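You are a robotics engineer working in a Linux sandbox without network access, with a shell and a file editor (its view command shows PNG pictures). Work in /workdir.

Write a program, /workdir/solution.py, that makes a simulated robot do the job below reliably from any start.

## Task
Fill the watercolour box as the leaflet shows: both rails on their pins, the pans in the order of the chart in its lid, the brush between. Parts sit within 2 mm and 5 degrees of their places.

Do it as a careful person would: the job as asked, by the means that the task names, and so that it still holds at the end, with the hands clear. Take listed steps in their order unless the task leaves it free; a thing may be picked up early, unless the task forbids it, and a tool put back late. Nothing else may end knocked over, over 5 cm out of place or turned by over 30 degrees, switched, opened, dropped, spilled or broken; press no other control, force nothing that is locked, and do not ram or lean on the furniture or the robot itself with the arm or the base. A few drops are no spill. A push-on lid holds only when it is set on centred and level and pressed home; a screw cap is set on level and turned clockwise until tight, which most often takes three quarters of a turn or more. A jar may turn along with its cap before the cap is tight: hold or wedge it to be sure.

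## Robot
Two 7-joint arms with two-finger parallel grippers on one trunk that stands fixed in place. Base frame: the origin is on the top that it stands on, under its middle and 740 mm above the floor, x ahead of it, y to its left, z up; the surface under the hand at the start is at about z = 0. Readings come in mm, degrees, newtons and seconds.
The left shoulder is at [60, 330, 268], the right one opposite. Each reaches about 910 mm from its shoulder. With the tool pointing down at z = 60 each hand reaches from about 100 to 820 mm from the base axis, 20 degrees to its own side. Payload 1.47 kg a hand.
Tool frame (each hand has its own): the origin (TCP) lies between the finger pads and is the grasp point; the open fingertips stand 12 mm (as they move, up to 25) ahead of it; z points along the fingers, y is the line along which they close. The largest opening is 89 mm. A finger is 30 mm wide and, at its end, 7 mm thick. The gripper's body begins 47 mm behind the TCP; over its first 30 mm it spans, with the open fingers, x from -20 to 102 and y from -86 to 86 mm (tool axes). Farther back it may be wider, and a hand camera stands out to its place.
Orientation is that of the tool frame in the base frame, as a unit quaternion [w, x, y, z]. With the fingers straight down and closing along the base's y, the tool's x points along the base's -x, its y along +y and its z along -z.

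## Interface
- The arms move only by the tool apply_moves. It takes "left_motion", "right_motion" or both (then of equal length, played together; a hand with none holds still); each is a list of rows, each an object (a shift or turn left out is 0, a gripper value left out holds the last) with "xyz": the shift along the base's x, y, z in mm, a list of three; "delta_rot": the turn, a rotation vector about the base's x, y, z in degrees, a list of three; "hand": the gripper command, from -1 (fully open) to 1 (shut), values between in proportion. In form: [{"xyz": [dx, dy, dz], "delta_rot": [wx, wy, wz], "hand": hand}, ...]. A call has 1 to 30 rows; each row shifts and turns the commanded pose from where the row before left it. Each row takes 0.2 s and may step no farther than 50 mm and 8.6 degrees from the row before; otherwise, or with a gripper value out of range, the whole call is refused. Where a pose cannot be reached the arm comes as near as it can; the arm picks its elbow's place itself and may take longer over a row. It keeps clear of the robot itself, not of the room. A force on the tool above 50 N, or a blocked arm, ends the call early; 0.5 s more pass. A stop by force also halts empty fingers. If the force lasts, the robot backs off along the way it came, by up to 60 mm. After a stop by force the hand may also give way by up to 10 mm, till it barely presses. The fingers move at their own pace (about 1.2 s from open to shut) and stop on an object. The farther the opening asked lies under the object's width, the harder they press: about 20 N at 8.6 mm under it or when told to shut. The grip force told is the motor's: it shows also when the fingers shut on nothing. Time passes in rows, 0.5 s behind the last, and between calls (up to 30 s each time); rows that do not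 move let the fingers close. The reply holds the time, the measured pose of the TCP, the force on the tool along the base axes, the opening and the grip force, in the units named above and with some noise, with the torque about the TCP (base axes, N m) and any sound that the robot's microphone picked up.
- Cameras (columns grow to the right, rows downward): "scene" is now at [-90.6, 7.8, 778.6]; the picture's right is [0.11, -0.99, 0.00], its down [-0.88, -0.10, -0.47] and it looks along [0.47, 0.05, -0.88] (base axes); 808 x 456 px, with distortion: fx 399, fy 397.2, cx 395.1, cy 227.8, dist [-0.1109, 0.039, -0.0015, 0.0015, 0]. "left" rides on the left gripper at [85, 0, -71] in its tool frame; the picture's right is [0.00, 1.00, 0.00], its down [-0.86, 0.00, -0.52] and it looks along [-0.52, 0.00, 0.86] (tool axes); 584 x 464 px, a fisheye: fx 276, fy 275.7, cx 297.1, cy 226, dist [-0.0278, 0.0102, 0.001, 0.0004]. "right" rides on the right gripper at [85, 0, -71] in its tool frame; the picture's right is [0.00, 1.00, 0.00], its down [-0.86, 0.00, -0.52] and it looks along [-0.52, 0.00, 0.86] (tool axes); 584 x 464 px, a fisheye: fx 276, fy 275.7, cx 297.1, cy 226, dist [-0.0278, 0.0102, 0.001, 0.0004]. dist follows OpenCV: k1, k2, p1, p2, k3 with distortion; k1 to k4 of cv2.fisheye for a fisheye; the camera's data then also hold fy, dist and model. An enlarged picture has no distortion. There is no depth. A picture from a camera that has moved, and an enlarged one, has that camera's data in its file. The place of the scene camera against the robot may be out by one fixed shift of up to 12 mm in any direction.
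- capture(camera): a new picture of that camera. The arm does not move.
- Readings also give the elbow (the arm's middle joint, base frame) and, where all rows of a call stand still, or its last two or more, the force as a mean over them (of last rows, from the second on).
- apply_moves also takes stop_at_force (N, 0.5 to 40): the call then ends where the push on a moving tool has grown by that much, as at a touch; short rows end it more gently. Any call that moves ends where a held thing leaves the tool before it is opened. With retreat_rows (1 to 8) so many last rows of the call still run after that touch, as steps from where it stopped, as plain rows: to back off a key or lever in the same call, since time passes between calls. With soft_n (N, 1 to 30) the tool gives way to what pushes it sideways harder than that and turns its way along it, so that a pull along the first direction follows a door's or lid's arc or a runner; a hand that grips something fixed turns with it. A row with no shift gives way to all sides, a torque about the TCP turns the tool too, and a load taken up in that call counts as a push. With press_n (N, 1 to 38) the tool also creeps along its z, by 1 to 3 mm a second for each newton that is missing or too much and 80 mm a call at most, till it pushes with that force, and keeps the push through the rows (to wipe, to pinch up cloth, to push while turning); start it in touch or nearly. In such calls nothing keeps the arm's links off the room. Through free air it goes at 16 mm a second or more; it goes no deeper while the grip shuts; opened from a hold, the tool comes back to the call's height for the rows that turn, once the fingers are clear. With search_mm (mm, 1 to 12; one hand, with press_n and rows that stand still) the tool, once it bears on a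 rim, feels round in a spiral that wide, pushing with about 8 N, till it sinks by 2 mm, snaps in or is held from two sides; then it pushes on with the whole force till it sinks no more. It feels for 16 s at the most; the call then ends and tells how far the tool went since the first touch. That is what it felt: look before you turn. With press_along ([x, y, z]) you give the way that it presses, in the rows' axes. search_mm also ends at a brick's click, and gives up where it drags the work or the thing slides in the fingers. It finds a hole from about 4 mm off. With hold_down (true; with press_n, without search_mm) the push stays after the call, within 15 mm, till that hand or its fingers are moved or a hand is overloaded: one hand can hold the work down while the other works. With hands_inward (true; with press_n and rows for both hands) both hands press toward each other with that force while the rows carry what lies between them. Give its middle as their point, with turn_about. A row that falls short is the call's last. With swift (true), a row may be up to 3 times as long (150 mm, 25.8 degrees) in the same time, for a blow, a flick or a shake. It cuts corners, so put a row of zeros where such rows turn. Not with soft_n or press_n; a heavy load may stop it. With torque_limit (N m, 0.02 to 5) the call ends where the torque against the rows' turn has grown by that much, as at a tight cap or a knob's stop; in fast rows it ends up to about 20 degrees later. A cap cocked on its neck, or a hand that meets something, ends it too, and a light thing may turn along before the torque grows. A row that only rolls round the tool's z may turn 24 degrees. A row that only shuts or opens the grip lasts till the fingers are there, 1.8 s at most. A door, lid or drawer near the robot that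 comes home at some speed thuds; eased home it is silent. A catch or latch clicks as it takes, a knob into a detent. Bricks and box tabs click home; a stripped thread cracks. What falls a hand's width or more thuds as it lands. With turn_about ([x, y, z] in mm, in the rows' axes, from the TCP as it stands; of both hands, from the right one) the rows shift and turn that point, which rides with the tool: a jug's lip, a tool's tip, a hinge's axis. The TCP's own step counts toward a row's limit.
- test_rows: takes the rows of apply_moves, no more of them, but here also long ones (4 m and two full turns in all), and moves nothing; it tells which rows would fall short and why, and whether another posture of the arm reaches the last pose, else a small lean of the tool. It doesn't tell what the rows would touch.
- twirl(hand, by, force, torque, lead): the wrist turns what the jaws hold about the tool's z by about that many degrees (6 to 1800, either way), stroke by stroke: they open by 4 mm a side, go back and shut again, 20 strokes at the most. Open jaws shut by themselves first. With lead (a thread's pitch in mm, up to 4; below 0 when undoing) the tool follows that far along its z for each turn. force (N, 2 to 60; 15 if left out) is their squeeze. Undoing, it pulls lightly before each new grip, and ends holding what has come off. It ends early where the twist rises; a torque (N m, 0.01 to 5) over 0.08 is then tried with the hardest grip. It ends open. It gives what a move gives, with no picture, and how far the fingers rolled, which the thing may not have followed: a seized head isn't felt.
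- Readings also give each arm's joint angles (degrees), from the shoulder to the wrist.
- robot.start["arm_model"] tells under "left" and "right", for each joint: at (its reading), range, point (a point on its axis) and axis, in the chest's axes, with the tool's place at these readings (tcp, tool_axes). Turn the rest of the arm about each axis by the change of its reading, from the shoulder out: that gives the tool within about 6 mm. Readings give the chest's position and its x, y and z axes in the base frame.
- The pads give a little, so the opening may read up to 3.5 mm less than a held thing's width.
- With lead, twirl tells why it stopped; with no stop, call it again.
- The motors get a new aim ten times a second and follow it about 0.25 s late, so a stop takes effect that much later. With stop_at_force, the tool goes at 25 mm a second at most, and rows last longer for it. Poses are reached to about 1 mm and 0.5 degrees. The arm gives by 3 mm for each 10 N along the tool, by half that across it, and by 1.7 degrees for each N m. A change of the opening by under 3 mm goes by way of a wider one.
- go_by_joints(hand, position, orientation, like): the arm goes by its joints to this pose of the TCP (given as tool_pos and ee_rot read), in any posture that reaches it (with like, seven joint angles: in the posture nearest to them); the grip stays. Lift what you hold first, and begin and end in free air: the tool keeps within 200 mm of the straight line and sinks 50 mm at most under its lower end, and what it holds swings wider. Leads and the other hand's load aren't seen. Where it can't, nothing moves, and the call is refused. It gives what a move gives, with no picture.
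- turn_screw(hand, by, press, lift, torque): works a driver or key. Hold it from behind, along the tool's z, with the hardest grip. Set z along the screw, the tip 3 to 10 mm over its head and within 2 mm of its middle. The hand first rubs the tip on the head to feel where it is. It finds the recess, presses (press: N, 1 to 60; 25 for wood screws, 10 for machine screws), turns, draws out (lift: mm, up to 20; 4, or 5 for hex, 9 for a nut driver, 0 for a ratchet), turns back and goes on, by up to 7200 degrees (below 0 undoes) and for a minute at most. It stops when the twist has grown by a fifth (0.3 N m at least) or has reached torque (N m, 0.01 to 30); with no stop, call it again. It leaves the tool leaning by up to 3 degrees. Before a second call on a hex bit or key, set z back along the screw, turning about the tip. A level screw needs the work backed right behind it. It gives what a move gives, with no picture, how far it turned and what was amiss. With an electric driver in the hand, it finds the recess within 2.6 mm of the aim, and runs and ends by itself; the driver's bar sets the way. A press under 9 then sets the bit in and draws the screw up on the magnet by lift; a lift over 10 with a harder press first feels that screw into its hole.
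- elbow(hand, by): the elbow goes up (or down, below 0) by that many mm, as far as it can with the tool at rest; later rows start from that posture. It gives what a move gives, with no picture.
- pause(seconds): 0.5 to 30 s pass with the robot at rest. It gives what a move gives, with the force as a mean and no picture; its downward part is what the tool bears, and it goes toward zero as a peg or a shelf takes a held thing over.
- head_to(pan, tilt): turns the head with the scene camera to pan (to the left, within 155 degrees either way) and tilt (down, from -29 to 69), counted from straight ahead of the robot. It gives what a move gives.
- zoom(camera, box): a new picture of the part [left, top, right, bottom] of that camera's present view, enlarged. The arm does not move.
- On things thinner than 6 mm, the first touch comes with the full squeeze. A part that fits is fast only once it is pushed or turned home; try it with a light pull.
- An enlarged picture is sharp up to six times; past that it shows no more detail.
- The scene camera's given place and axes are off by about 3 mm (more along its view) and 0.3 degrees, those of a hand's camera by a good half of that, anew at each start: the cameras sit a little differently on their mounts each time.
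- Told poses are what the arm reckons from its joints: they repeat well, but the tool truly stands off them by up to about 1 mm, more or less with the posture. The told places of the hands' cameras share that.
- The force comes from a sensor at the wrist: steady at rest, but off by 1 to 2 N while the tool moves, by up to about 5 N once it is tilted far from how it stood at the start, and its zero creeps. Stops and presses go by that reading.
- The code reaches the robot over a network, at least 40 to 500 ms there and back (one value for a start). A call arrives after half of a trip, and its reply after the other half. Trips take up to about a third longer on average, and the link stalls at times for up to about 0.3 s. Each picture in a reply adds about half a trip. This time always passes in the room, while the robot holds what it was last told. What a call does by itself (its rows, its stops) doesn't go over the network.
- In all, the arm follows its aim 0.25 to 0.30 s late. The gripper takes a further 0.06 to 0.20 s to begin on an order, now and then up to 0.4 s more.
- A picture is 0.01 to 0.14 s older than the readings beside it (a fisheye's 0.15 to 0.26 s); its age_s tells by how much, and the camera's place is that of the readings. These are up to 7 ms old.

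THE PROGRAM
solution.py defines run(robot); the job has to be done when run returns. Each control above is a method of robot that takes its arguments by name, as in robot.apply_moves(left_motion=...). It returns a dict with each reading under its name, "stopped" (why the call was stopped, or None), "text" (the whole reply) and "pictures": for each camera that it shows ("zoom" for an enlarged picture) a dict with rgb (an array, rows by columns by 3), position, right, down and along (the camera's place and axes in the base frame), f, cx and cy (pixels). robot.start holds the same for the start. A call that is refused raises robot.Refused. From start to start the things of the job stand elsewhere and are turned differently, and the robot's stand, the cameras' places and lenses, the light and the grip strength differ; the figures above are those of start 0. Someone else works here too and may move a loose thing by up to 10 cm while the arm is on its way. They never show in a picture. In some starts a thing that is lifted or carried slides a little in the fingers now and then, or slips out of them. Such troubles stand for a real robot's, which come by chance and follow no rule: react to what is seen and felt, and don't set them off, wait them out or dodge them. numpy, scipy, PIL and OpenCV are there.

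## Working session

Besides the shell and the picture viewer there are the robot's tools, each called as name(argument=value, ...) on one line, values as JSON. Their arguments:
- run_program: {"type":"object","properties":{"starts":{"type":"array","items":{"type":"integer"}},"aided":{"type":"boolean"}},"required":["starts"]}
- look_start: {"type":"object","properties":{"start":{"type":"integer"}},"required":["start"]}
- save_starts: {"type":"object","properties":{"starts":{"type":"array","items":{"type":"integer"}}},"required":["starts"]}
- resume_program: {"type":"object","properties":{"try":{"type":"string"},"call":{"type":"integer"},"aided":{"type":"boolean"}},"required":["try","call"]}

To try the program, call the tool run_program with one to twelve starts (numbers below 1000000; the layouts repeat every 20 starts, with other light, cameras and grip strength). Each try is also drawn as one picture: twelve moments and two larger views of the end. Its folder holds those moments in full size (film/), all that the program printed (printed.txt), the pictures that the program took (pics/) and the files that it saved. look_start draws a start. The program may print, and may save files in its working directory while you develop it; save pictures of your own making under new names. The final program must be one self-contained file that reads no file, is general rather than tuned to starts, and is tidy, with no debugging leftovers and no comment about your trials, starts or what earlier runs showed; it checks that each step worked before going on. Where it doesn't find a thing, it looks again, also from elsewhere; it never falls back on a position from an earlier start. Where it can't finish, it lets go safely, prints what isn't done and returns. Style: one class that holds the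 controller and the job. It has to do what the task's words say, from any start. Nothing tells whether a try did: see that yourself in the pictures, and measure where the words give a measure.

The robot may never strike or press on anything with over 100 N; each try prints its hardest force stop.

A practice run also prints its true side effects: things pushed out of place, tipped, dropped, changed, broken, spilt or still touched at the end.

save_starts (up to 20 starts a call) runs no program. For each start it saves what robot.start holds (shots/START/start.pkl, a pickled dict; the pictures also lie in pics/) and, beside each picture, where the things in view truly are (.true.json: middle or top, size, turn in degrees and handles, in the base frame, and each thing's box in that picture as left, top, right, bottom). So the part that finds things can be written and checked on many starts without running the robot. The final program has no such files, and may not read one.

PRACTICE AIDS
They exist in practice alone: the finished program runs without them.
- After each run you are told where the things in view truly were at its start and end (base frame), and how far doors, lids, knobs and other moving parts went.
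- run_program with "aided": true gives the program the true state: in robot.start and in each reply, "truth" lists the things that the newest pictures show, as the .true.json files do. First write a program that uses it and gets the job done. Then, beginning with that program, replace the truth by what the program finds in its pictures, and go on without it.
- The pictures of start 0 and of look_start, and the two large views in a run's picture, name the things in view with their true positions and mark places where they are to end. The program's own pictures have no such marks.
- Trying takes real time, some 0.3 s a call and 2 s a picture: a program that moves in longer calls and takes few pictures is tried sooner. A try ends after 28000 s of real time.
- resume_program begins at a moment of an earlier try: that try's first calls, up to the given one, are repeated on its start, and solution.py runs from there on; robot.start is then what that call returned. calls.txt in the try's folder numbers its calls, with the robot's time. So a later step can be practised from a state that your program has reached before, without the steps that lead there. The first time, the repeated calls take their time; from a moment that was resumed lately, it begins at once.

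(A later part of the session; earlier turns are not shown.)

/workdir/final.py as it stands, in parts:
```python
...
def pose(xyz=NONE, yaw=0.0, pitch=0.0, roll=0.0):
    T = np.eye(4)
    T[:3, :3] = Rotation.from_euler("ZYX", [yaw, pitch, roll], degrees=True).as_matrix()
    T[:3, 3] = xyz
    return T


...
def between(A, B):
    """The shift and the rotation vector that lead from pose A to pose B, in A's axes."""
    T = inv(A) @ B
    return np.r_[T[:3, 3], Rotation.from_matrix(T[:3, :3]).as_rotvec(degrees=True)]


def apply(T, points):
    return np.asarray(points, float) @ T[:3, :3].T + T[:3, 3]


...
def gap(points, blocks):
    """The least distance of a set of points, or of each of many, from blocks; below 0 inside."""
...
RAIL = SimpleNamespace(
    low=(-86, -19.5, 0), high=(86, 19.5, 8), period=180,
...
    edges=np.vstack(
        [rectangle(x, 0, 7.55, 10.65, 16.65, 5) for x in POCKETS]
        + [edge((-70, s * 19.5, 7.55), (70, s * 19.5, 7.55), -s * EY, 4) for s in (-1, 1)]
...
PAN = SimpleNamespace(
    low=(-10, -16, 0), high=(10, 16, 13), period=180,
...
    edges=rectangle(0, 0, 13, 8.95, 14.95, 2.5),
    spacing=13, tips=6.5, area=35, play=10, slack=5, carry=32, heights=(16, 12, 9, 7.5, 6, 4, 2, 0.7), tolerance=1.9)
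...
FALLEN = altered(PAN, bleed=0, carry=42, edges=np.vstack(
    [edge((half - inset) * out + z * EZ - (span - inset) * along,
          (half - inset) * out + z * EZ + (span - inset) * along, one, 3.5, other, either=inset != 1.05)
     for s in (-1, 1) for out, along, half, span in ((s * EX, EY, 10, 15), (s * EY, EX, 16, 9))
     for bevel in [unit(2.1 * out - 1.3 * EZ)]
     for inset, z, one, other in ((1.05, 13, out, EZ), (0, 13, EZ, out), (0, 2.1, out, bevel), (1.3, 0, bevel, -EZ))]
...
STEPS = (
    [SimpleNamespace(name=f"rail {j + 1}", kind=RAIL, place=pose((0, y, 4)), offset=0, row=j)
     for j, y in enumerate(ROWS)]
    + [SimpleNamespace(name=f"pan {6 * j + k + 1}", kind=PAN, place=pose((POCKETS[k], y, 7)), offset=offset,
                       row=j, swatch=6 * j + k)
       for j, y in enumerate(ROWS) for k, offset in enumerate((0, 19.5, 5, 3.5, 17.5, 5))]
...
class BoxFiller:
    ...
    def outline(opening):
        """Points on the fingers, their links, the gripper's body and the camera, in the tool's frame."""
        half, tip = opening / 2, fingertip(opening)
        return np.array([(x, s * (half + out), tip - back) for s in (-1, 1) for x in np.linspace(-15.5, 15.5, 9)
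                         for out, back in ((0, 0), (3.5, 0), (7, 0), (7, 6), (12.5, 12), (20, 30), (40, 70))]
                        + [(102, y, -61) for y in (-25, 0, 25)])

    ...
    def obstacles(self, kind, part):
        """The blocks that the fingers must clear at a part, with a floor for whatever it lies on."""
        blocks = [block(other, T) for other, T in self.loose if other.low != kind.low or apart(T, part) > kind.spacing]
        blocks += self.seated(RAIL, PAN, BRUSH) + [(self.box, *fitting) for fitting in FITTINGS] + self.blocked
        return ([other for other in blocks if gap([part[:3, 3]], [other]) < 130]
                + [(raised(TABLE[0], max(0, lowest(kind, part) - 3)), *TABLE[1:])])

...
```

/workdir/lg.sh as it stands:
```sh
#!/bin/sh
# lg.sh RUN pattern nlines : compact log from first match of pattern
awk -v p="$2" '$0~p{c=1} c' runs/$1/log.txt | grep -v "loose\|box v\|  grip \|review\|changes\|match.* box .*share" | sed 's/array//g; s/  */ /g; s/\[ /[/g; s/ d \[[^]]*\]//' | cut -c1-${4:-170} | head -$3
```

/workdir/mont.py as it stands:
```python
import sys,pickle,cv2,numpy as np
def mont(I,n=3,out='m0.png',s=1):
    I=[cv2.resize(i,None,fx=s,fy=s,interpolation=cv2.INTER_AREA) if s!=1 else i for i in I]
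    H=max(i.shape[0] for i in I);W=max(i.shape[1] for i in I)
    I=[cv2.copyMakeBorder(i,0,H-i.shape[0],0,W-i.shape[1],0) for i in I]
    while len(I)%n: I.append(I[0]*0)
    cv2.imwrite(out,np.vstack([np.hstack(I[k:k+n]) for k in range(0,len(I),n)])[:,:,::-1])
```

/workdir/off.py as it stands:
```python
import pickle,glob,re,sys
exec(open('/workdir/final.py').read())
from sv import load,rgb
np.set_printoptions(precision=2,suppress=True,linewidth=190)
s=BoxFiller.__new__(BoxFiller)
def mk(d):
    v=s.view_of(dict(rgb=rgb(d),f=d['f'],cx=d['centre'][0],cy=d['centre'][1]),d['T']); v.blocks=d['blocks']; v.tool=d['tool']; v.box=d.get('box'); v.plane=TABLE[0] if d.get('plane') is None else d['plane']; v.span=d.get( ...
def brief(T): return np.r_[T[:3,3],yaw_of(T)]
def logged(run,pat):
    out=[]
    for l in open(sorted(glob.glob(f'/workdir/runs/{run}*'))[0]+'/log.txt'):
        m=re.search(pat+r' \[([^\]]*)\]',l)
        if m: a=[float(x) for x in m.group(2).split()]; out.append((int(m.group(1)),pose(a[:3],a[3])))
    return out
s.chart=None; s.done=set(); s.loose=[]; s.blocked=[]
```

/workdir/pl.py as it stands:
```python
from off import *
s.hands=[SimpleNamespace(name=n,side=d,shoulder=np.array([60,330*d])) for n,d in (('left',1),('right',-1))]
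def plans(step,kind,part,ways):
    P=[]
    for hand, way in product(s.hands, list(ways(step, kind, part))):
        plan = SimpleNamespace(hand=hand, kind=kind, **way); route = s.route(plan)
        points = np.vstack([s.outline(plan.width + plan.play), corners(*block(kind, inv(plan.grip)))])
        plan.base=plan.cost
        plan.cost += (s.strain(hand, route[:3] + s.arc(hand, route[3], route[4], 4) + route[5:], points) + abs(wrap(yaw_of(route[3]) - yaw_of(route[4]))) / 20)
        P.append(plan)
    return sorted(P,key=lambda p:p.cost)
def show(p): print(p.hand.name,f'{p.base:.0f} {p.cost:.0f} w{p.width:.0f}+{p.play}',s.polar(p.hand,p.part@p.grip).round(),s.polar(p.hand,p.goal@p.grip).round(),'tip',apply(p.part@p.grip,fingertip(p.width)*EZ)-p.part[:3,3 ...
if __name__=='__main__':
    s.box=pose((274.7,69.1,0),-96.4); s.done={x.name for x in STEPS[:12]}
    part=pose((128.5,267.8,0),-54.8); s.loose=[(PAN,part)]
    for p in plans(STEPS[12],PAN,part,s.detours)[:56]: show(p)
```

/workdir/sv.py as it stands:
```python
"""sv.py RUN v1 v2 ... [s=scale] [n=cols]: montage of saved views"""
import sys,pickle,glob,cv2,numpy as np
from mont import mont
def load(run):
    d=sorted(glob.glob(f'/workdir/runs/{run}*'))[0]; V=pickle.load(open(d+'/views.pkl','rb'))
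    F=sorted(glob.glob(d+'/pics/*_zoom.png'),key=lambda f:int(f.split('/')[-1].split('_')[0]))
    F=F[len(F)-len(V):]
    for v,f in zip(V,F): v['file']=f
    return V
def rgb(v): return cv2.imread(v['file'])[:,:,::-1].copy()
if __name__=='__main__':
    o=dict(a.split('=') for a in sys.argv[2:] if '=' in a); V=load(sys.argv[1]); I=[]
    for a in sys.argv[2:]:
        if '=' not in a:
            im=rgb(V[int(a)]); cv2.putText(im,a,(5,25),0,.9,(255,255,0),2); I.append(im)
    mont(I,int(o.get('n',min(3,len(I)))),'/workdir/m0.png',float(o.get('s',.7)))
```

```bash
cd /workdir; ./lg.sh 029_start4 "DROP pan 11" 400 230 | grep -v "match\|fit\|descend" | sed -n 1,26p; echo =====;  ./lg.sh 029_start9 "DROP pan 9" 400 200| grep -v "match\|fit" | sed -n 1,12p; ./lg.sh 029_start9 "DROP pan 9" 400 200| grep -A4 "plan"
```

```text
 DROP pan 11 at [19. -35. 8. 4.] call 962
 TROUBLE 963 dropped on purpose
== done 12 last trouble call 963 t 1789
 TRUTH grey pai [237 -22 18 -47 164]
 examine [245. -21. 16. -0.] views [161, 162, 163] -> (([236.25, -24.55, 24.84, 130.79]), 163.4) [(0.91, 192), (0.91, 192), (0.91, 192)]
 plan pan 11 right RELOCATE cost 294 w 32+10 16s u0 [236.25 -24.55 24.84 130.79] tilt 163.4 grip [388. 82. 48. -138. 32. -12.] goal [262. -115. 13. -158.] 105.0 [425. 39. 32. -17. -30. 0.]
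== done 12 last moved call 1010 t 1916
 TRUTH grey pai [257 -116 10 -158 90]
 examine [255.5 -114. 16. -0. ] views [168, 169, 170] -> (([262.99, -114.71, 10.31, -157.86]), 89.8) [(1.0, 178), (1.0, 178), (1.0, 178)]
 plan pan 11 left RELOCATE cost 198 w 13+10 22s u3 [262.99 -114.71 10.31 -157.86] tilt 89.8 grip [489. -66. 40. -2. -0. 0.] goal [276. -118. 10. -158.] 90.0 [497. -65. 40. -3. -0. 0.]
== done 12 last moved call 1057 t 2032
 TRUTH grey pai [270 -119 10 -158 90]
 examine [269. -121.5 16. -0. ] views [174, 175, 176] -> (([275.53, -117.42, 10.16, -158.17]), 89.8) [(0.99, 177), (0.99, 177), (0.99, 177)]
 plan pan 11 left RELOCATE cost 199 w 13+10 19s u6 [275.53 -117.42 10.16 -158.17] tilt 89.8 grip [497. -65. 40. -3. -0. 0.] goal [276. -118. 10. -158.] 90.0 [497. -65. 40. -3. -0. 0.]
== done 12 last moved call 1104 t 2142
 examine [269. -118.5 16. -0. ] views [180, 181, 182] -> (([275.82, -117.37, 9.93, -158.06]), 89.5) [(0.92, 167), (0.92, 167), (0.92, 167)]
 plan pan 11 left RELOCATE cost 199 w 13+10 16s u9 [275.82 -117.37 9.93 -158.06] tilt 89.5 grip [497. -65. 40. -3. -0. 0.] goal [276. -118. 10. -158.] 90.0 [497. -65. 40. -3. -0. -0.]
== done 12 last moved call 1151 t 2235
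 examine [269. -120. 16. -0.] views [186, 187, 188] -> (([275.47, -117.69, 10.02, -158.04]), 89.8) [(1.0, 178), (1.0, 178), (1.0, 178)]
 plan pan 11 left RELOCATE cost 199 w 13+10 14s u12 [275.47 -117.69 10.02 -158.04] tilt 89.8 grip [497. -65. 40. -3. -0. 0.] goal [276. -118. 10. -158.] 90.0 [497. -65. 40. -3. -0. 0.]
== done 12 last moved call 1198 t 2309
 examine [269. -118.5 16. -0. ] views [192, 193, 194] -> (([275.4 , -117.36, 10.28, -158.4 ]), 89.5) [(0.93, 170), (0.93, 170), (0.93, 170)]
 plan pan 11 left RELOCATE cost 198 w 13+10 12s u15 [275.4 -117.36 10.28 -158.4 ] tilt 89.5 grip [497. -65. 40. -4. -0. 0.] goal [276. -118. 10. -158.] 90.0 [497. -65. 40. -3. -0. -0.]
== done 12 last moved call 1245 t 2376
 examine [269. -120. 16. -0.] views [198, 199, 200] -> (([275.45, -117.95, 10.34, -158.22]), 89.8) [(0.99, 177), (0.99, 177), (0.99, 177)]
 plan pan 11 left RELOCATE cost 198 w 13+10 13s u18 [275.45 -117.95 10.34 -158.22] tilt 89.8 grip [497. -65. 40. -3. -0. 0.] goal [276. -118. 10. -158.] 90.0 [497. -65. 40. -3. -0. 0.]
=====
 DROP pan 9 at [-29. -12. 10. -3.] call 611
 TROUBLE 612 dropped on purpose
== done 10 last trouble call 612 t 1015
 TRUTH beige pa [261 42 14 4 90]
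 examine [267.5 49.5 16. -0. ] views [101, 102, 103] -> None [(0.52, 89), (0.58, 76), (0.49, 84)]
 examine [123.5 315. 16. -0. ] views [] -> None []
 examine [267.5 399. 16. -0. ] views [] -> None []
 TROUBLE 646 pan 9 is not in sight
== done 10 last trouble call 646 t 1131
 examine [267.5 49.5 16. -0. ] views [112, 113, 114] -> None [(0.46, 104), (0.49, 91), (0.48, 89)]
 TROUBLE 676 pan 9 is not in sight
== done 10 last trouble call 676 t 1243
 plan pan 9 right RELOCATE cost 285 w 13+10 18s u0 [253.76 42.1 13.96 -174.87] tilt 90.6 grip [425. 62. 47. 34. -0. -1.] goal [284. 200. 10. -176.] 90.0 [578. 67. 43. 28. -0. 0.]
 match v149 fallen [253.72 43.16 15.48 -174.88] share 0.73 n 36
 match v150 fallen [253.75 43.23 15.42 -174.88] share 0.90 n 44
 descend c764 left 0.22 [0.43 0.24 -0.22 0.11 -0.1 0.18] F [0.1 0.1 0.2 0.2 0.1 0.1]
 TROUBLE 766 the part is not in the fingers
```

```bash
cd /workdir; grep -A3 "descend c764" runs/029_start9/log.txt | cut -c1-150; grep "box v" runs/029_start9/log.txt | tail -1; python3 - <<'E'
from pl import *
import warnings; warnings.simplefilter('ignore')
s.box=pose((242,40,0),-68); s.done={x.name for x in STEPS[:12]}
F=pickle.load(open('runs/029_start4/found.pkl','rb')); part=F[-1][2]; s.loose=[(PAN,pose((350,-197,0),-118))]
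P=plans(STEPS[12],FALLEN,part,s.detours)
for p in [p for p in P if p.goal[2,2]>.5][:10]: show(p)
print()
s.box=pose((308,77,0),-101); s.done=set(); s.loose=[]
part=pickle.load(open('runs/029_start0/found.pkl','rb'))[0][2]
log=open('runs/029_start0/log.txt').read(); print(re.findall(r'match v\d+ box \[[^\]]*\]',log)[2])
s.box=pose((*[float(x) for x in re.findall(r'match v\d+ box \[([^\]]*)\]',log)[2].split()[:2]],0),-100.6)
print(between(s.box,part))
for p in plans(STEPS[0],RAIL,part,s.detours)[:3]+plans(STEPS[0],RAIL,part,s.direct)[:2]:
    show(p); pts=apply(p.part@p.grip,np.vstack([s.outline(39),s.outline(39+p.play)]))
    print([(np.array(b[1:]).ravel().tolist(),round(float(gap(pts,[b])),1)) for b in s.obstacles(RAIL,part) if gap(pts,[b])<1])
E
python3 sv.py 029_start9 101 102 103 149 150 100 s=.62 n=3
```

```text
    descend c764 left 0.22 [ 0.43  0.24 -0.22  0.11 -0.1   0.18] F [0.1 0.1 0.2 0.2 0.1 0.1]
    grip 4.5 -> 3.9
    grip 16.0 -> 16.1
  TROUBLE 766 the part is not in the fingers
   box v206 True [262.59  35.51   4.35 -86.22] share 0.99 n 169 shift [-2.05 -1.19]
left 131 138 w32+10 [509. -81.  33. -77. -30.   0.] [ 546.  -43.   32. -115.   45.    0.] tip [-10.92  -4.41   1.59] goal tilt 15
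left 131 145 w32+10 [509. -81.  33. -77. -30.   0.] [295. -63.  32.  -5.  45.   0.] tip [-10.92  -4.41   1.59] goal tilt 15
left 142 149 w32+10 [523. -86.  34. 108.  45.  -0.] [527. -48.  32.  70. -30.   0.] tip [-5.98 -2.42  6.05] goal tilt 15
left 142 202 w32+10 [523. -86.  34. 108.  45.  -0.] [648. -66.  32.  -2. -30.   0.] tip [-5.98 -2.42  6.05] goal tilt 15
left 131 245 w32+10 [509. -81.  33. -77. -30.   0.] [526. -88.  32. 110.  45.   0.] tip [-10.92  -4.41   1.59] goal tilt 15
left 142 255 w32+10 [523. -86.  34. 108.  45.  -0.] [511. -82.  32. -76. -30.  -0.] tip [-5.98 -2.42  6.05] goal tilt 15
left 142 inf w32+10 [523. -86.  34. 108.  45.  -0.] [345. -64.  32. 176. -30.  -0.] tip [-5.98 -2.42  6.05] goal tilt 15
left 131 inf w32+10 [509. -81.  33. -77. -30.   0.] [698. -66.  32. 178.  45.   0.] tip [-10.92  -4.41   1.59] goal tilt 15
right 142 inf w32+10 [142.  76.  34. -55.  45.  -0.] [382.  66.  32.  46. -30.  -0.] tip [-5.98 -2.42  6.05] goal tilt 15
right 142 inf w32+10 [142.  76.  34. -55.  45.  -0.] [168.  66.  32. 136. -30.  -0.] tip [-5.98 -2.42  6.05] goal tilt 15

match v13 box [ 307.87   77.66    0.15 -101.09]
[ -0.81  40.26  11.66 -22.5    0.07  -0.45]
right 1798 1809 w39+13 [583.  47.  38.  32.  -0. -23.] [469.  75.  28.   4.  -0.   0.] tip [10.13 43.87  3.68] goal tilt 0
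[([-95, -67, 0, 95, 205, 4], 0.3), ([-95, 63, 0, 95, 73, 15], -4.2)]
left 1797 1810 w39+13 [464. -30.  38. -71.   0.  23.] [237. -60.  28. -40.  -0.   0.] tip [10.13 43.87  3.68] goal tilt 0
[([-95, -67, 0, 95, 205, 4], 0.3), ([-95, 63, 0, 95, 73, 15], -4.2)]
left 1798 1816 w39+13 [464. -30.  38. 109.  -0. -23.] [311. -71.  28. -30.  -0.   0.] tip [10.13 43.87  3.68] goal tilt 0
[([-95, -67, 0, 95, 205, 4], 0.3), ([-95, 63, 0, 95, 73, 15], -4.2)]
left 2372 2376 w39+13 [480. -36.  37. 114.  -0. -23.] [379. -43.  32. 122.  -0.   0.] tip [ 1.31 -0.26  3.23] goal tilt 0
[([-95, -67, 0, 95, 205, 4], -0.2), ([-95, 63, 0, 95, 73, 15], -4.7)]
right 2372 2380 w39+13 [546.  44.  37.  35.  -0. -23.] [489.  55.  32.  24.  -0.   0.] tip [ 1.31 -0.26  3.23] goal tilt 0
[([-95, -67, 0, 95, 205, 4], -0.2), ([-95, 63, 0, 95, 73, 15], -4.7)]
```

View /workdir/m0.png

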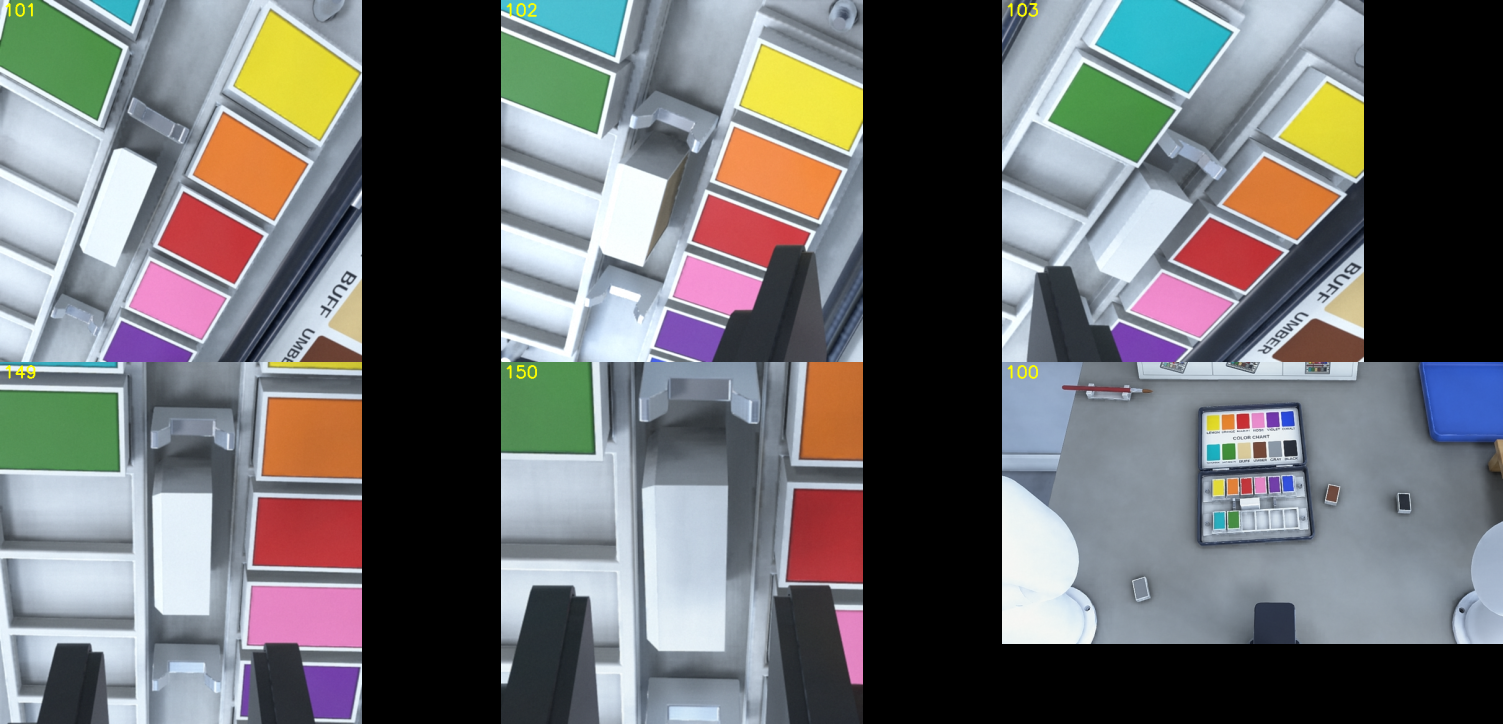

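```bash
cd /workdir; awk '/DROP brush/{c=1} c' runs/029_start11/log.txt | grep "TRUTH\|exam\|plan\|brush \[\|descend\|grip 0.5\|TROUB\|STOP" | sed 's/array//g; s/  */ /g; s/\[ /[/g; s/ d \[[^]]*\]//' | cut -c1-150 | (head -14; echo ...; tail -12); echo ====; ./lg.sh 029_start14 "DROP pan 12" 60 210 | grep -v "fit\|descend"| head -24; tail -5 runs/029_start14/calls.txt | cut -c1-200
```

```text
 TROUBLE 1137 dropped on purpose
 TRUTH travel b [350 148 17 -91 9]
 examine [352.5 149. 12. -86. ] views [183, 184, 185] -> (([349.88, 146.47, 12.37, -91.37]), 8.4) [(0.93, 111), (0.92, 109), (0.91, 108)]
 plan brush left RELOCATE cost 108 w 9+13 6s u2 [349.88 146.47 12.37 -91.37] tilt 8.4 grip [317. -23. 37. -68. 8. 0.] goal [290. -180. 0. -96.] 0.0 [5
 match v186 brush [350.08 146.35 13.22 -91.31] share 0.95 n 38
 match v187 brush [349.8 146.32 13.46 -91.24] share 1.00 n 40
 descend c1167 left 0.11 [0.08 0.33 -0.11 -0.03 0.19 0.22] F [0.2 0.2 0.1 0.3 0.2 0.3]
 grip 0.5 -> 0.0
 TROUBLE 1169 the part is not in the fingers
 TRUTH travel b [355 147 17 -91 61]
 examine [357. 147.5 12. -86. ] views [189, 190, 191] -> (([354.54, 145.99, 12.57, -91.5 ]), 8.5) [(0.83, 99), (0.83, 99), (0.82, 98)]
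 plan brush left RELOCATE cost 107 w 9+13 2s u2 [354.54 145.99 12.57 -91.5 ] tilt 8.5 grip [321. -23. 37. -69. 9. 0.] goal [290. -180. 0. -96.] 0.0 [5
 match v192 brush [354.52 146.18 13.29 -91.28] share 1.00 n 40
 match v193 brush [354.77 145.95 13.2 -91.35] share 1.00 n 40
...
====
 DROP pan 12 at [90. -17. 11. -14.] call 997
 TROUBLE 998 dropped on purpose
== done 13 last trouble call 998 t 1807
 TRUTH black pa [252 -80 7 -83 180]
 examine [248. -79.5 16. -0. ] views [154, 155, 156] -> (([251.58, -81.2 , 12.79, -83.49]), 179.8) [(0.81, 145), (0.81, 145), (0.81, 145)]
 plan pan 12 left RELOCATE cost 283 w 32+10 14s u6 [251.58 -81.2 12.79 -83.49] tilt 179.8 grip [281. -53. 33. -31. 45. 0.] goal [251. -113. 13. -85.] 105.0 [616. -71. 32. -14. -30. 0.]
 match v157 fallen [252. -81.01 13.96 -83.49] share 0.82 n 55
 match v158 fallen FAILED [252. -81.01 13.96 -83.49] [(0.45, 30)]
 TROUBLE 1021 a thing is no longer where it was seen
== done 13 last trouble call 1021 t 1887
 examine [248. -79.5 16. -0. ] views [160, 161, 162] -> (([251.61, -81.41, 12.85, 96.48]), 179.8) [(0.84, 150), (0.83, 149), (0.83, 148)]
 plan pan 12 left RELOCATE cost 283 w 32+10 14s u6 [251.61 -81.41 12.85 96.48] tilt 179.8 grip [282. -53. 34. -31. 45. 0.] goal [251. -113. 13. 95.] 105.0 [616. -71. 32. -14. -30. -0.]
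 match v163 fallen FAILED [251.61 -81.41 12.85 96.48] [(0.37, 25)]
 TROUBLE 1043 a thing is no longer where it was seen
== done 13 last trouble call 1043 t 1961
 examine [248. -79.5 16. -0. ] views [165, 166, 167] -> (([251.57, -81.25, 13.04, 96.5 ]), 179.9) [(0.82, 146), (0.82, 146), (0.82, 146)]
 plan pan 12 left RELOCATE cost 282 w 32+10 14s u6 [251.57 -81.25 13.04 96.5 ] tilt 179.9 grip [281. -53. 34. -31. 45. 0.] goal [251. -113. 13. 95.] 105.0 [616. -71. 32. -14. -30. 0.]
 match v168 fallen FAILED [251.57 -81.25 13.04 96.5 ] [(0.4, 27)]
 TROUBLE 1065 a thing is no longer where it was seen
== done 13 last trouble call 1065 t 2041
 examine [248. -79.5 16. -0. ] views [170, 171, 172] -> (([251.66, -81.11, 12.93, -83.49]), 179.8) [(0.82, 146), (0.82, 146), (0.82, 146)]
 plan pan 12 left RELOCATE cost 283 w 32+10 17s u6 [251.66 -81.11 12.93 -83.49] tilt 179.8 grip [281. -53. 34. -31. 45. 0.] goal [251. -113. 13. -85.] 105.0 [616. -71. 32. -14. -30. 0.]
 match v173 fallen [251.86 -80.73 13.81 -83.51] share 0.85 n 57
 match v174 fallen [251.91 -80.97 13.69 -83.49] share 0.96 n 64
1098 1894.1 s apply_moves
1099 1897.2 s apply_moves
1100 1898.5 s apply_moves
1101 1899.8 s apply_moves
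1102 1901.0 s apply_moves
```

```bash
cd /workdir; cat mk.sh; wc -l src/*; cat src/a_head.py src/b_init.py
```

```text
#!/bin/sh
cd /workdir/src
cat a_head.py b_init.py c_vision.py d_motion.py e_find.py f_job.py g_run.py > ../final.py
if [ "$1" = final ]; then cp ../final.py ../solution.py; else cat ../final.py z_dev.py $1 > ../solution.py; fi
python3 -m py_compile ../solution.py && wc -l ../final.py
  199 src/a_head.py
   26 src/b_init.py
  173 src/c_vision.py
  126 src/d_motion.py
  287 src/e_find.py
  280 src/f_job.py
    4 src/g_run.py
   25 src/x_drop.py
   21 src/x_reach.py
    4 src/x_res.py
   33 src/x_views.py
  102 src/z_dev.py
 1280 total
"""Fills the watercolour box: two rails, twelve pans in the order of the chart, then the brush.

Lengths are in mm, angles in degrees, poses are 4 x 4 matrices. A part's frame lies in the middle
of its underside. The box's x runs along the rails, its y toward the lid. A block is a pose with
the low and the high corner of a cuboid in it. A grip is the tool's pose in a part's frame, a
grasp the part's pose in the tool's frame.
"""
from itertools import chain, product
from types import SimpleNamespace

import cv2
import numpy as np
from numpy.linalg import inv, norm
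from scipy.ndimage import gaussian_filter, gaussian_filter1d, maximum_filter
from scipy.optimize import linear_sum_assignment
from scipy.spatial.transform import Rotation

EX, EY, EZ = np.eye(3)
NONE = np.zeros(3)


def pose(xyz=NONE, yaw=0.0, pitch=0.0, roll=0.0):
    T = np.eye(4)
    T[:3, :3] = Rotation.from_euler("ZYX", [yaw, pitch, roll], degrees=True).as_matrix()
    T[:3, 3] = xyz
    return T


def twist(v):
    """The pose of a shift and a rotation vector."""
    T = pose(v[:3])
    T[:3, :3] = Rotation.from_rotvec(v[3:], degrees=True).as_matrix()
    return T


def between(A, B):
    """The shift and the rotation vector that lead from pose A to pose B, in A's axes."""
    T = inv(A) @ B
    return np.r_[T[:3, 3], Rotation.from_matrix(T[:3, :3]).as_rotvec(degrees=True)]


def apply(T, points):
    return np.asarray(points, float) @ T[:3, :3].T + T[:3, 3]


def unit(v):
    return v / (norm(v, axis=-1, keepdims=True) + 1e-12)


def wrap(angle):
    return (angle + 180) % 360 - 180


def yaw_of(T):
    return np.degrees(np.arctan2(-T[0, 1], T[1, 1]))


def apart(A, B):
    """The distance of two poses as seen from above."""
    return norm((A - B)[:2, 3])


def raised(T, height):
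    return pose(height * EZ) @ T


def flat(T, height=0.0):
    """A pose laid level at a height."""
    return pose((*T[:2, 3], height), yaw_of(T))


def corners(T, low, high):
    return apply(T, list(product(*zip(low, high))))


def block(kind, T, margin=0.0):
    return T, np.subtract(kind.low, (margin, margin, 0)), np.add(kind.high, (margin, margin, 0))


def lowest(kind, T):
    return corners(*block(kind, T))[:, 2].min()


def aloft(kind, T):
    """A part's pose, raised to the height at which it is carried."""
    return raised(T, kind.carry - lowest(kind, T))


def gap(points, blocks):
    """The least distance of a set of points, or of each of many, from blocks; below 0 inside."""
    least = np.inf
    for T, low, high in blocks:
        q = apply(inv(T), points)
        out = np.maximum(low - q, q - high)
        least = np.minimum(least, np.min(norm(np.maximum(out, 0), axis=-1) + np.minimum(out.max(-1), 0), -1))
    return least


def altered(thing, **changes):
    return SimpleNamespace(**{**vars(thing), **changes})


def edge(a, b, bright, step, face=NONE, radius=0.0, either=False):
    """Pieces of a straight edge: middle, half length, brighter side, side it shows from, radius.

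    With either, bright and face are the two faces that meet there, and either may be brighter.
    """
    a, b = np.array(a, float), np.array(b, float)
    n = max(1, round(norm(b - a) / step))
    return np.array([np.r_[a + (k + 0.5) / n * (b - a), (b - a) / (2 * n), bright, face, radius, either]
                     for k in range(n)])


def rectangle(x, y, z, a, b, step):
    """The edges of a level rectangle that is darker than its border."""
    return np.vstack([piece for s in (-1, 1) for piece in (
        edge((x + s * a, y - b + 2, z), (x + s * a, y + b - 2, z), s * EX, step),
        edge((x - a + 2, y + s * b, z), (x + a - 2, y + s * b, z), s * EY, step))])


def fingertip(opening):
    """How far the fingertips stand ahead of the tool's origin."""
    return np.sqrt(58 ** 2 - (opening / 2 - 8) ** 2) - 32.55


DOWN = pose(pitch=180)
MOUNT = pose((85, 0, -71), pitch=-31) @ pose(yaw=90)
WRIST = (0, 0, -247)
QUARTER_TURNS = [twist(np.r_[NONE, v]) for v in Rotation.create_group("O").as_rotvec(degrees=True)]
TRAVEL = 150
TABLE = (pose((315, 35, 0)), (-265, -365, -20), (265, 365, 0))
LEAFLET = (pose((520, 50, 0), pitch=30), (0, -260, 0), (200, 260, 330))

ROWS = (30.5, -30.5)
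POCKETS = (np.arange(6) - 2.5) * 23.4
SWATCHES = [((k - 2.5) * 27.5, y, 4.0) for y in (173, 109) for k in range(6)]
# The box's floor, front wall, hinge, lid rim, side walls, brush cradles and pins.
FITTINGS = sorted({((s * x - a, y - b, 0), (s * x + a, y + b, top)) for s in (-1, 1) for x, y, a, b, top in (
    (0, 69, 95, 136, 4), (0, -65, 95, 2, 20), (0, 68, 95, 5, 15), (0, 203, 95, 2, 15), (93, 136, 2, 69, 15),
    (93, 0, 2, 67, 20), (34, 0, 2, 9, 20), (79, ROWS[0], 3, 3, 15), (79, ROWS[1], 3, 3, 15))})

# Each kind of thing has its bounds, its turn of symmetry and its edges, with the picture channel
# that shows them, how far a coarse picture shifts them, and the height and grid (mm, degrees) of
# the search for them. A part also has the least distance to another of its kind, the fingertips'
# height in its usual grip, the least area (mm2) that a pad must cover, the fingers' play on the way
# in and their slack on letting go, its carrying height, the heights by which it is lowered into
# its place, and how far off that it may be measured.
BOX = SimpleNamespace(
    low=(-95, -67, 0), high=(95, 205, 20), channel="white", bleed=0, level=4.0, grid=(2.0, 3),
    edges=np.vstack(
        [rectangle(*at, 11.75, 16.75, 12) for at in SWATCHES]
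        + [edge(s * half * out - span * along + 4 * EZ, s * half * out + span * along + 4 * EZ,
                -s * out, 7, face=unit(-5 * s * out + EZ))
           for s in (-1, 1) for out, along, half, span in ((EX, EY, 89, 54), (EY, EX, 61, 82))]
        + [edge(s * half * out - span * along + 18.5 * EZ, s * half * out + span * along + 18.5 * EZ,
                -s * out, 7, face=unit(5 * s * out - EZ), radius=1.5)
           for s in (-1, 1) for out, along, half, span in ((EX, EY, 93.5, 49), (EY, EX, 65.5, 77))]))
RAIL = SimpleNamespace(
    low=(-86, -19.5, 0), high=(86, 19.5, 8), period=180,
    channel="white", bleed=0, level=7.55, grid=(1.5, 3),
    edges=np.vstack(
        [rectangle(x, 0, 7.55, 10.65, 16.65, 5) for x in POCKETS]
        + [edge((-70, s * 19.5, 7.55), (70, s * 19.5, 7.55), -s * EY, 4) for s in (-1, 1)]
        + [edge((s * 86, -17, 3), (s * 86, 17, 3), -s * EX, 3) for s in (-1, 1)]),
    spacing=30, tips=3.5, area=70, play=13, slack=3.5, carry=32, heights=(18, 14, 11, 9, 7, 5, 3), tolerance=1.9)
PAN = SimpleNamespace(
    low=(-10, -16, 0), high=(10, 16, 13), period=180,
    channel="white", bleed=0.75, level=13.0, grid=(1.0, 6),
    edges=rectangle(0, 0, 13, 8.95, 14.95, 2.5),
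    spacing=13, tips=6.5, area=35, play=10, slack=5, carry=32, heights=(16, 12, 9, 7.5, 6, 4, 2, 0.7), tolerance=1.9)
BRUSH = SimpleNamespace(
    low=(-86, -4.5, 0), high=(86, 4.5, 9), period=360,
    channel="red", bleed=0, level=4.5, grid=(1.5, 2),
    edges=np.vstack(
        [edge((-80, 0, 4.5), (40, 0, 4.5), s * EY, 8, radius=-4.5) for s in (-1, 1)]
        + [edge((x, -1.5, z), (x, 1.5, z), side * EX, 0.6, face)
           for x, z, side, face in ((-86, 6.8, 1, unit(EZ - 1.5 * EX)), (44, 8.9, -1, NONE), (66, 7.9, 1, NONE))]),
    spacing=200, tips=1.0, area=150, play=13, slack=3.5, carry=32, heights=(16, 12, 9, 7, 5, 3, 1.5), tolerance=1.4)
# A pan that has fallen may show any side: its rim, its walls, or the bevel round its underside.
FALLEN = altered(PAN, bleed=0, carry=42, edges=np.vstack(
    [edge((half - inset) * out + z * EZ - (span - inset) * along,
          (half - inset) * out + z * EZ + (span - inset) * along, one, 3.5, other, either=inset != 1.05)
     for s in (-1, 1) for out, along, half, span in ((s * EX, EY, 10, 15), (s * EY, EX, 16, 9))
     for bevel in [unit(2.1 * out - 1.3 * EZ)]
     for inset, z, one, other in ((1.05, 13, out, EZ), (0, 13, EZ, out), (0, 2.1, out, bevel), (1.3, 0, bevel, -EZ))]
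    + [edge((10 * a, 16 * b, 2.6), (10 * a, 16 * b, 12.5), a * EX, 3.5, b * EY, either=True)
       for a in (-1, 1) for b in (-1, 1)]))

# The leaflet's steps: each part's place in the box, and how far along the box's x from its middle
# it is gripped, so that the fingers clear the pan before it and the brush's cradles.
STEPS = (
    [SimpleNamespace(name=f"rail {j + 1}", kind=RAIL, place=pose((0, y, 4)), offset=0, row=j)
     for j, y in enumerate(ROWS)]
    + [SimpleNamespace(name=f"pan {6 * j + k + 1}", kind=PAN, place=pose((POCKETS[k], y, 7)), offset=offset,
                       row=j, swatch=6 * j + k)
       for j, y in enumerate(ROWS) for k, offset in enumerate((0, 19.5, 5, 3.5, 17.5, 5))]
    + [SimpleNamespace(name="brush", kind=BRUSH, place=pose((0, 0, 12)), offset=0)])


class BoxFiller:
    """Controls both arms and does the job. A stage that fails raises RuntimeError."""

    def __init__(self, robot):
        self.robot = robot
        self.troubles = (RuntimeError, ValueError, robot.Refused)
        self.hands = [
            SimpleNamespace(name=name, side=side, shoulder=np.array([60, 330 * side]), mount=MOUNT,
                            lens=robot.start["pictures"][name], load=None, parked=False, calibrated=False,
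                            park=pose(at, yaw) @ DOWN)
            for name, side, at, yaw in (("left", 1, (485, 444, 280), -135), ("right", -1, (478, -367, 280), -155))]
        self.head = None        # the head camera's data
        self.shift = NONE       # what the head camera's place is off by, against the hands' cameras
        self.box = None         # the box's pose
        self.chart = None       # the twelve colours in the lid
        self.loose = []         # kind and pose of each part on the table
        self.first = None       # the head's view at the start
        self.before = None      # the head's view before the present part was touched
        self.focus = pose()     # where the present part was last known to be
        self.blocked = []       # blocks where the fingers met something unseen
        self.done = set()       # the names of the parts that sit in their places
        self.examined = set()   # those of them that were found there by a close look from three sides
        self.note(robot.start)
        for hand in self.hands:
            hand.aim = hand.T
```

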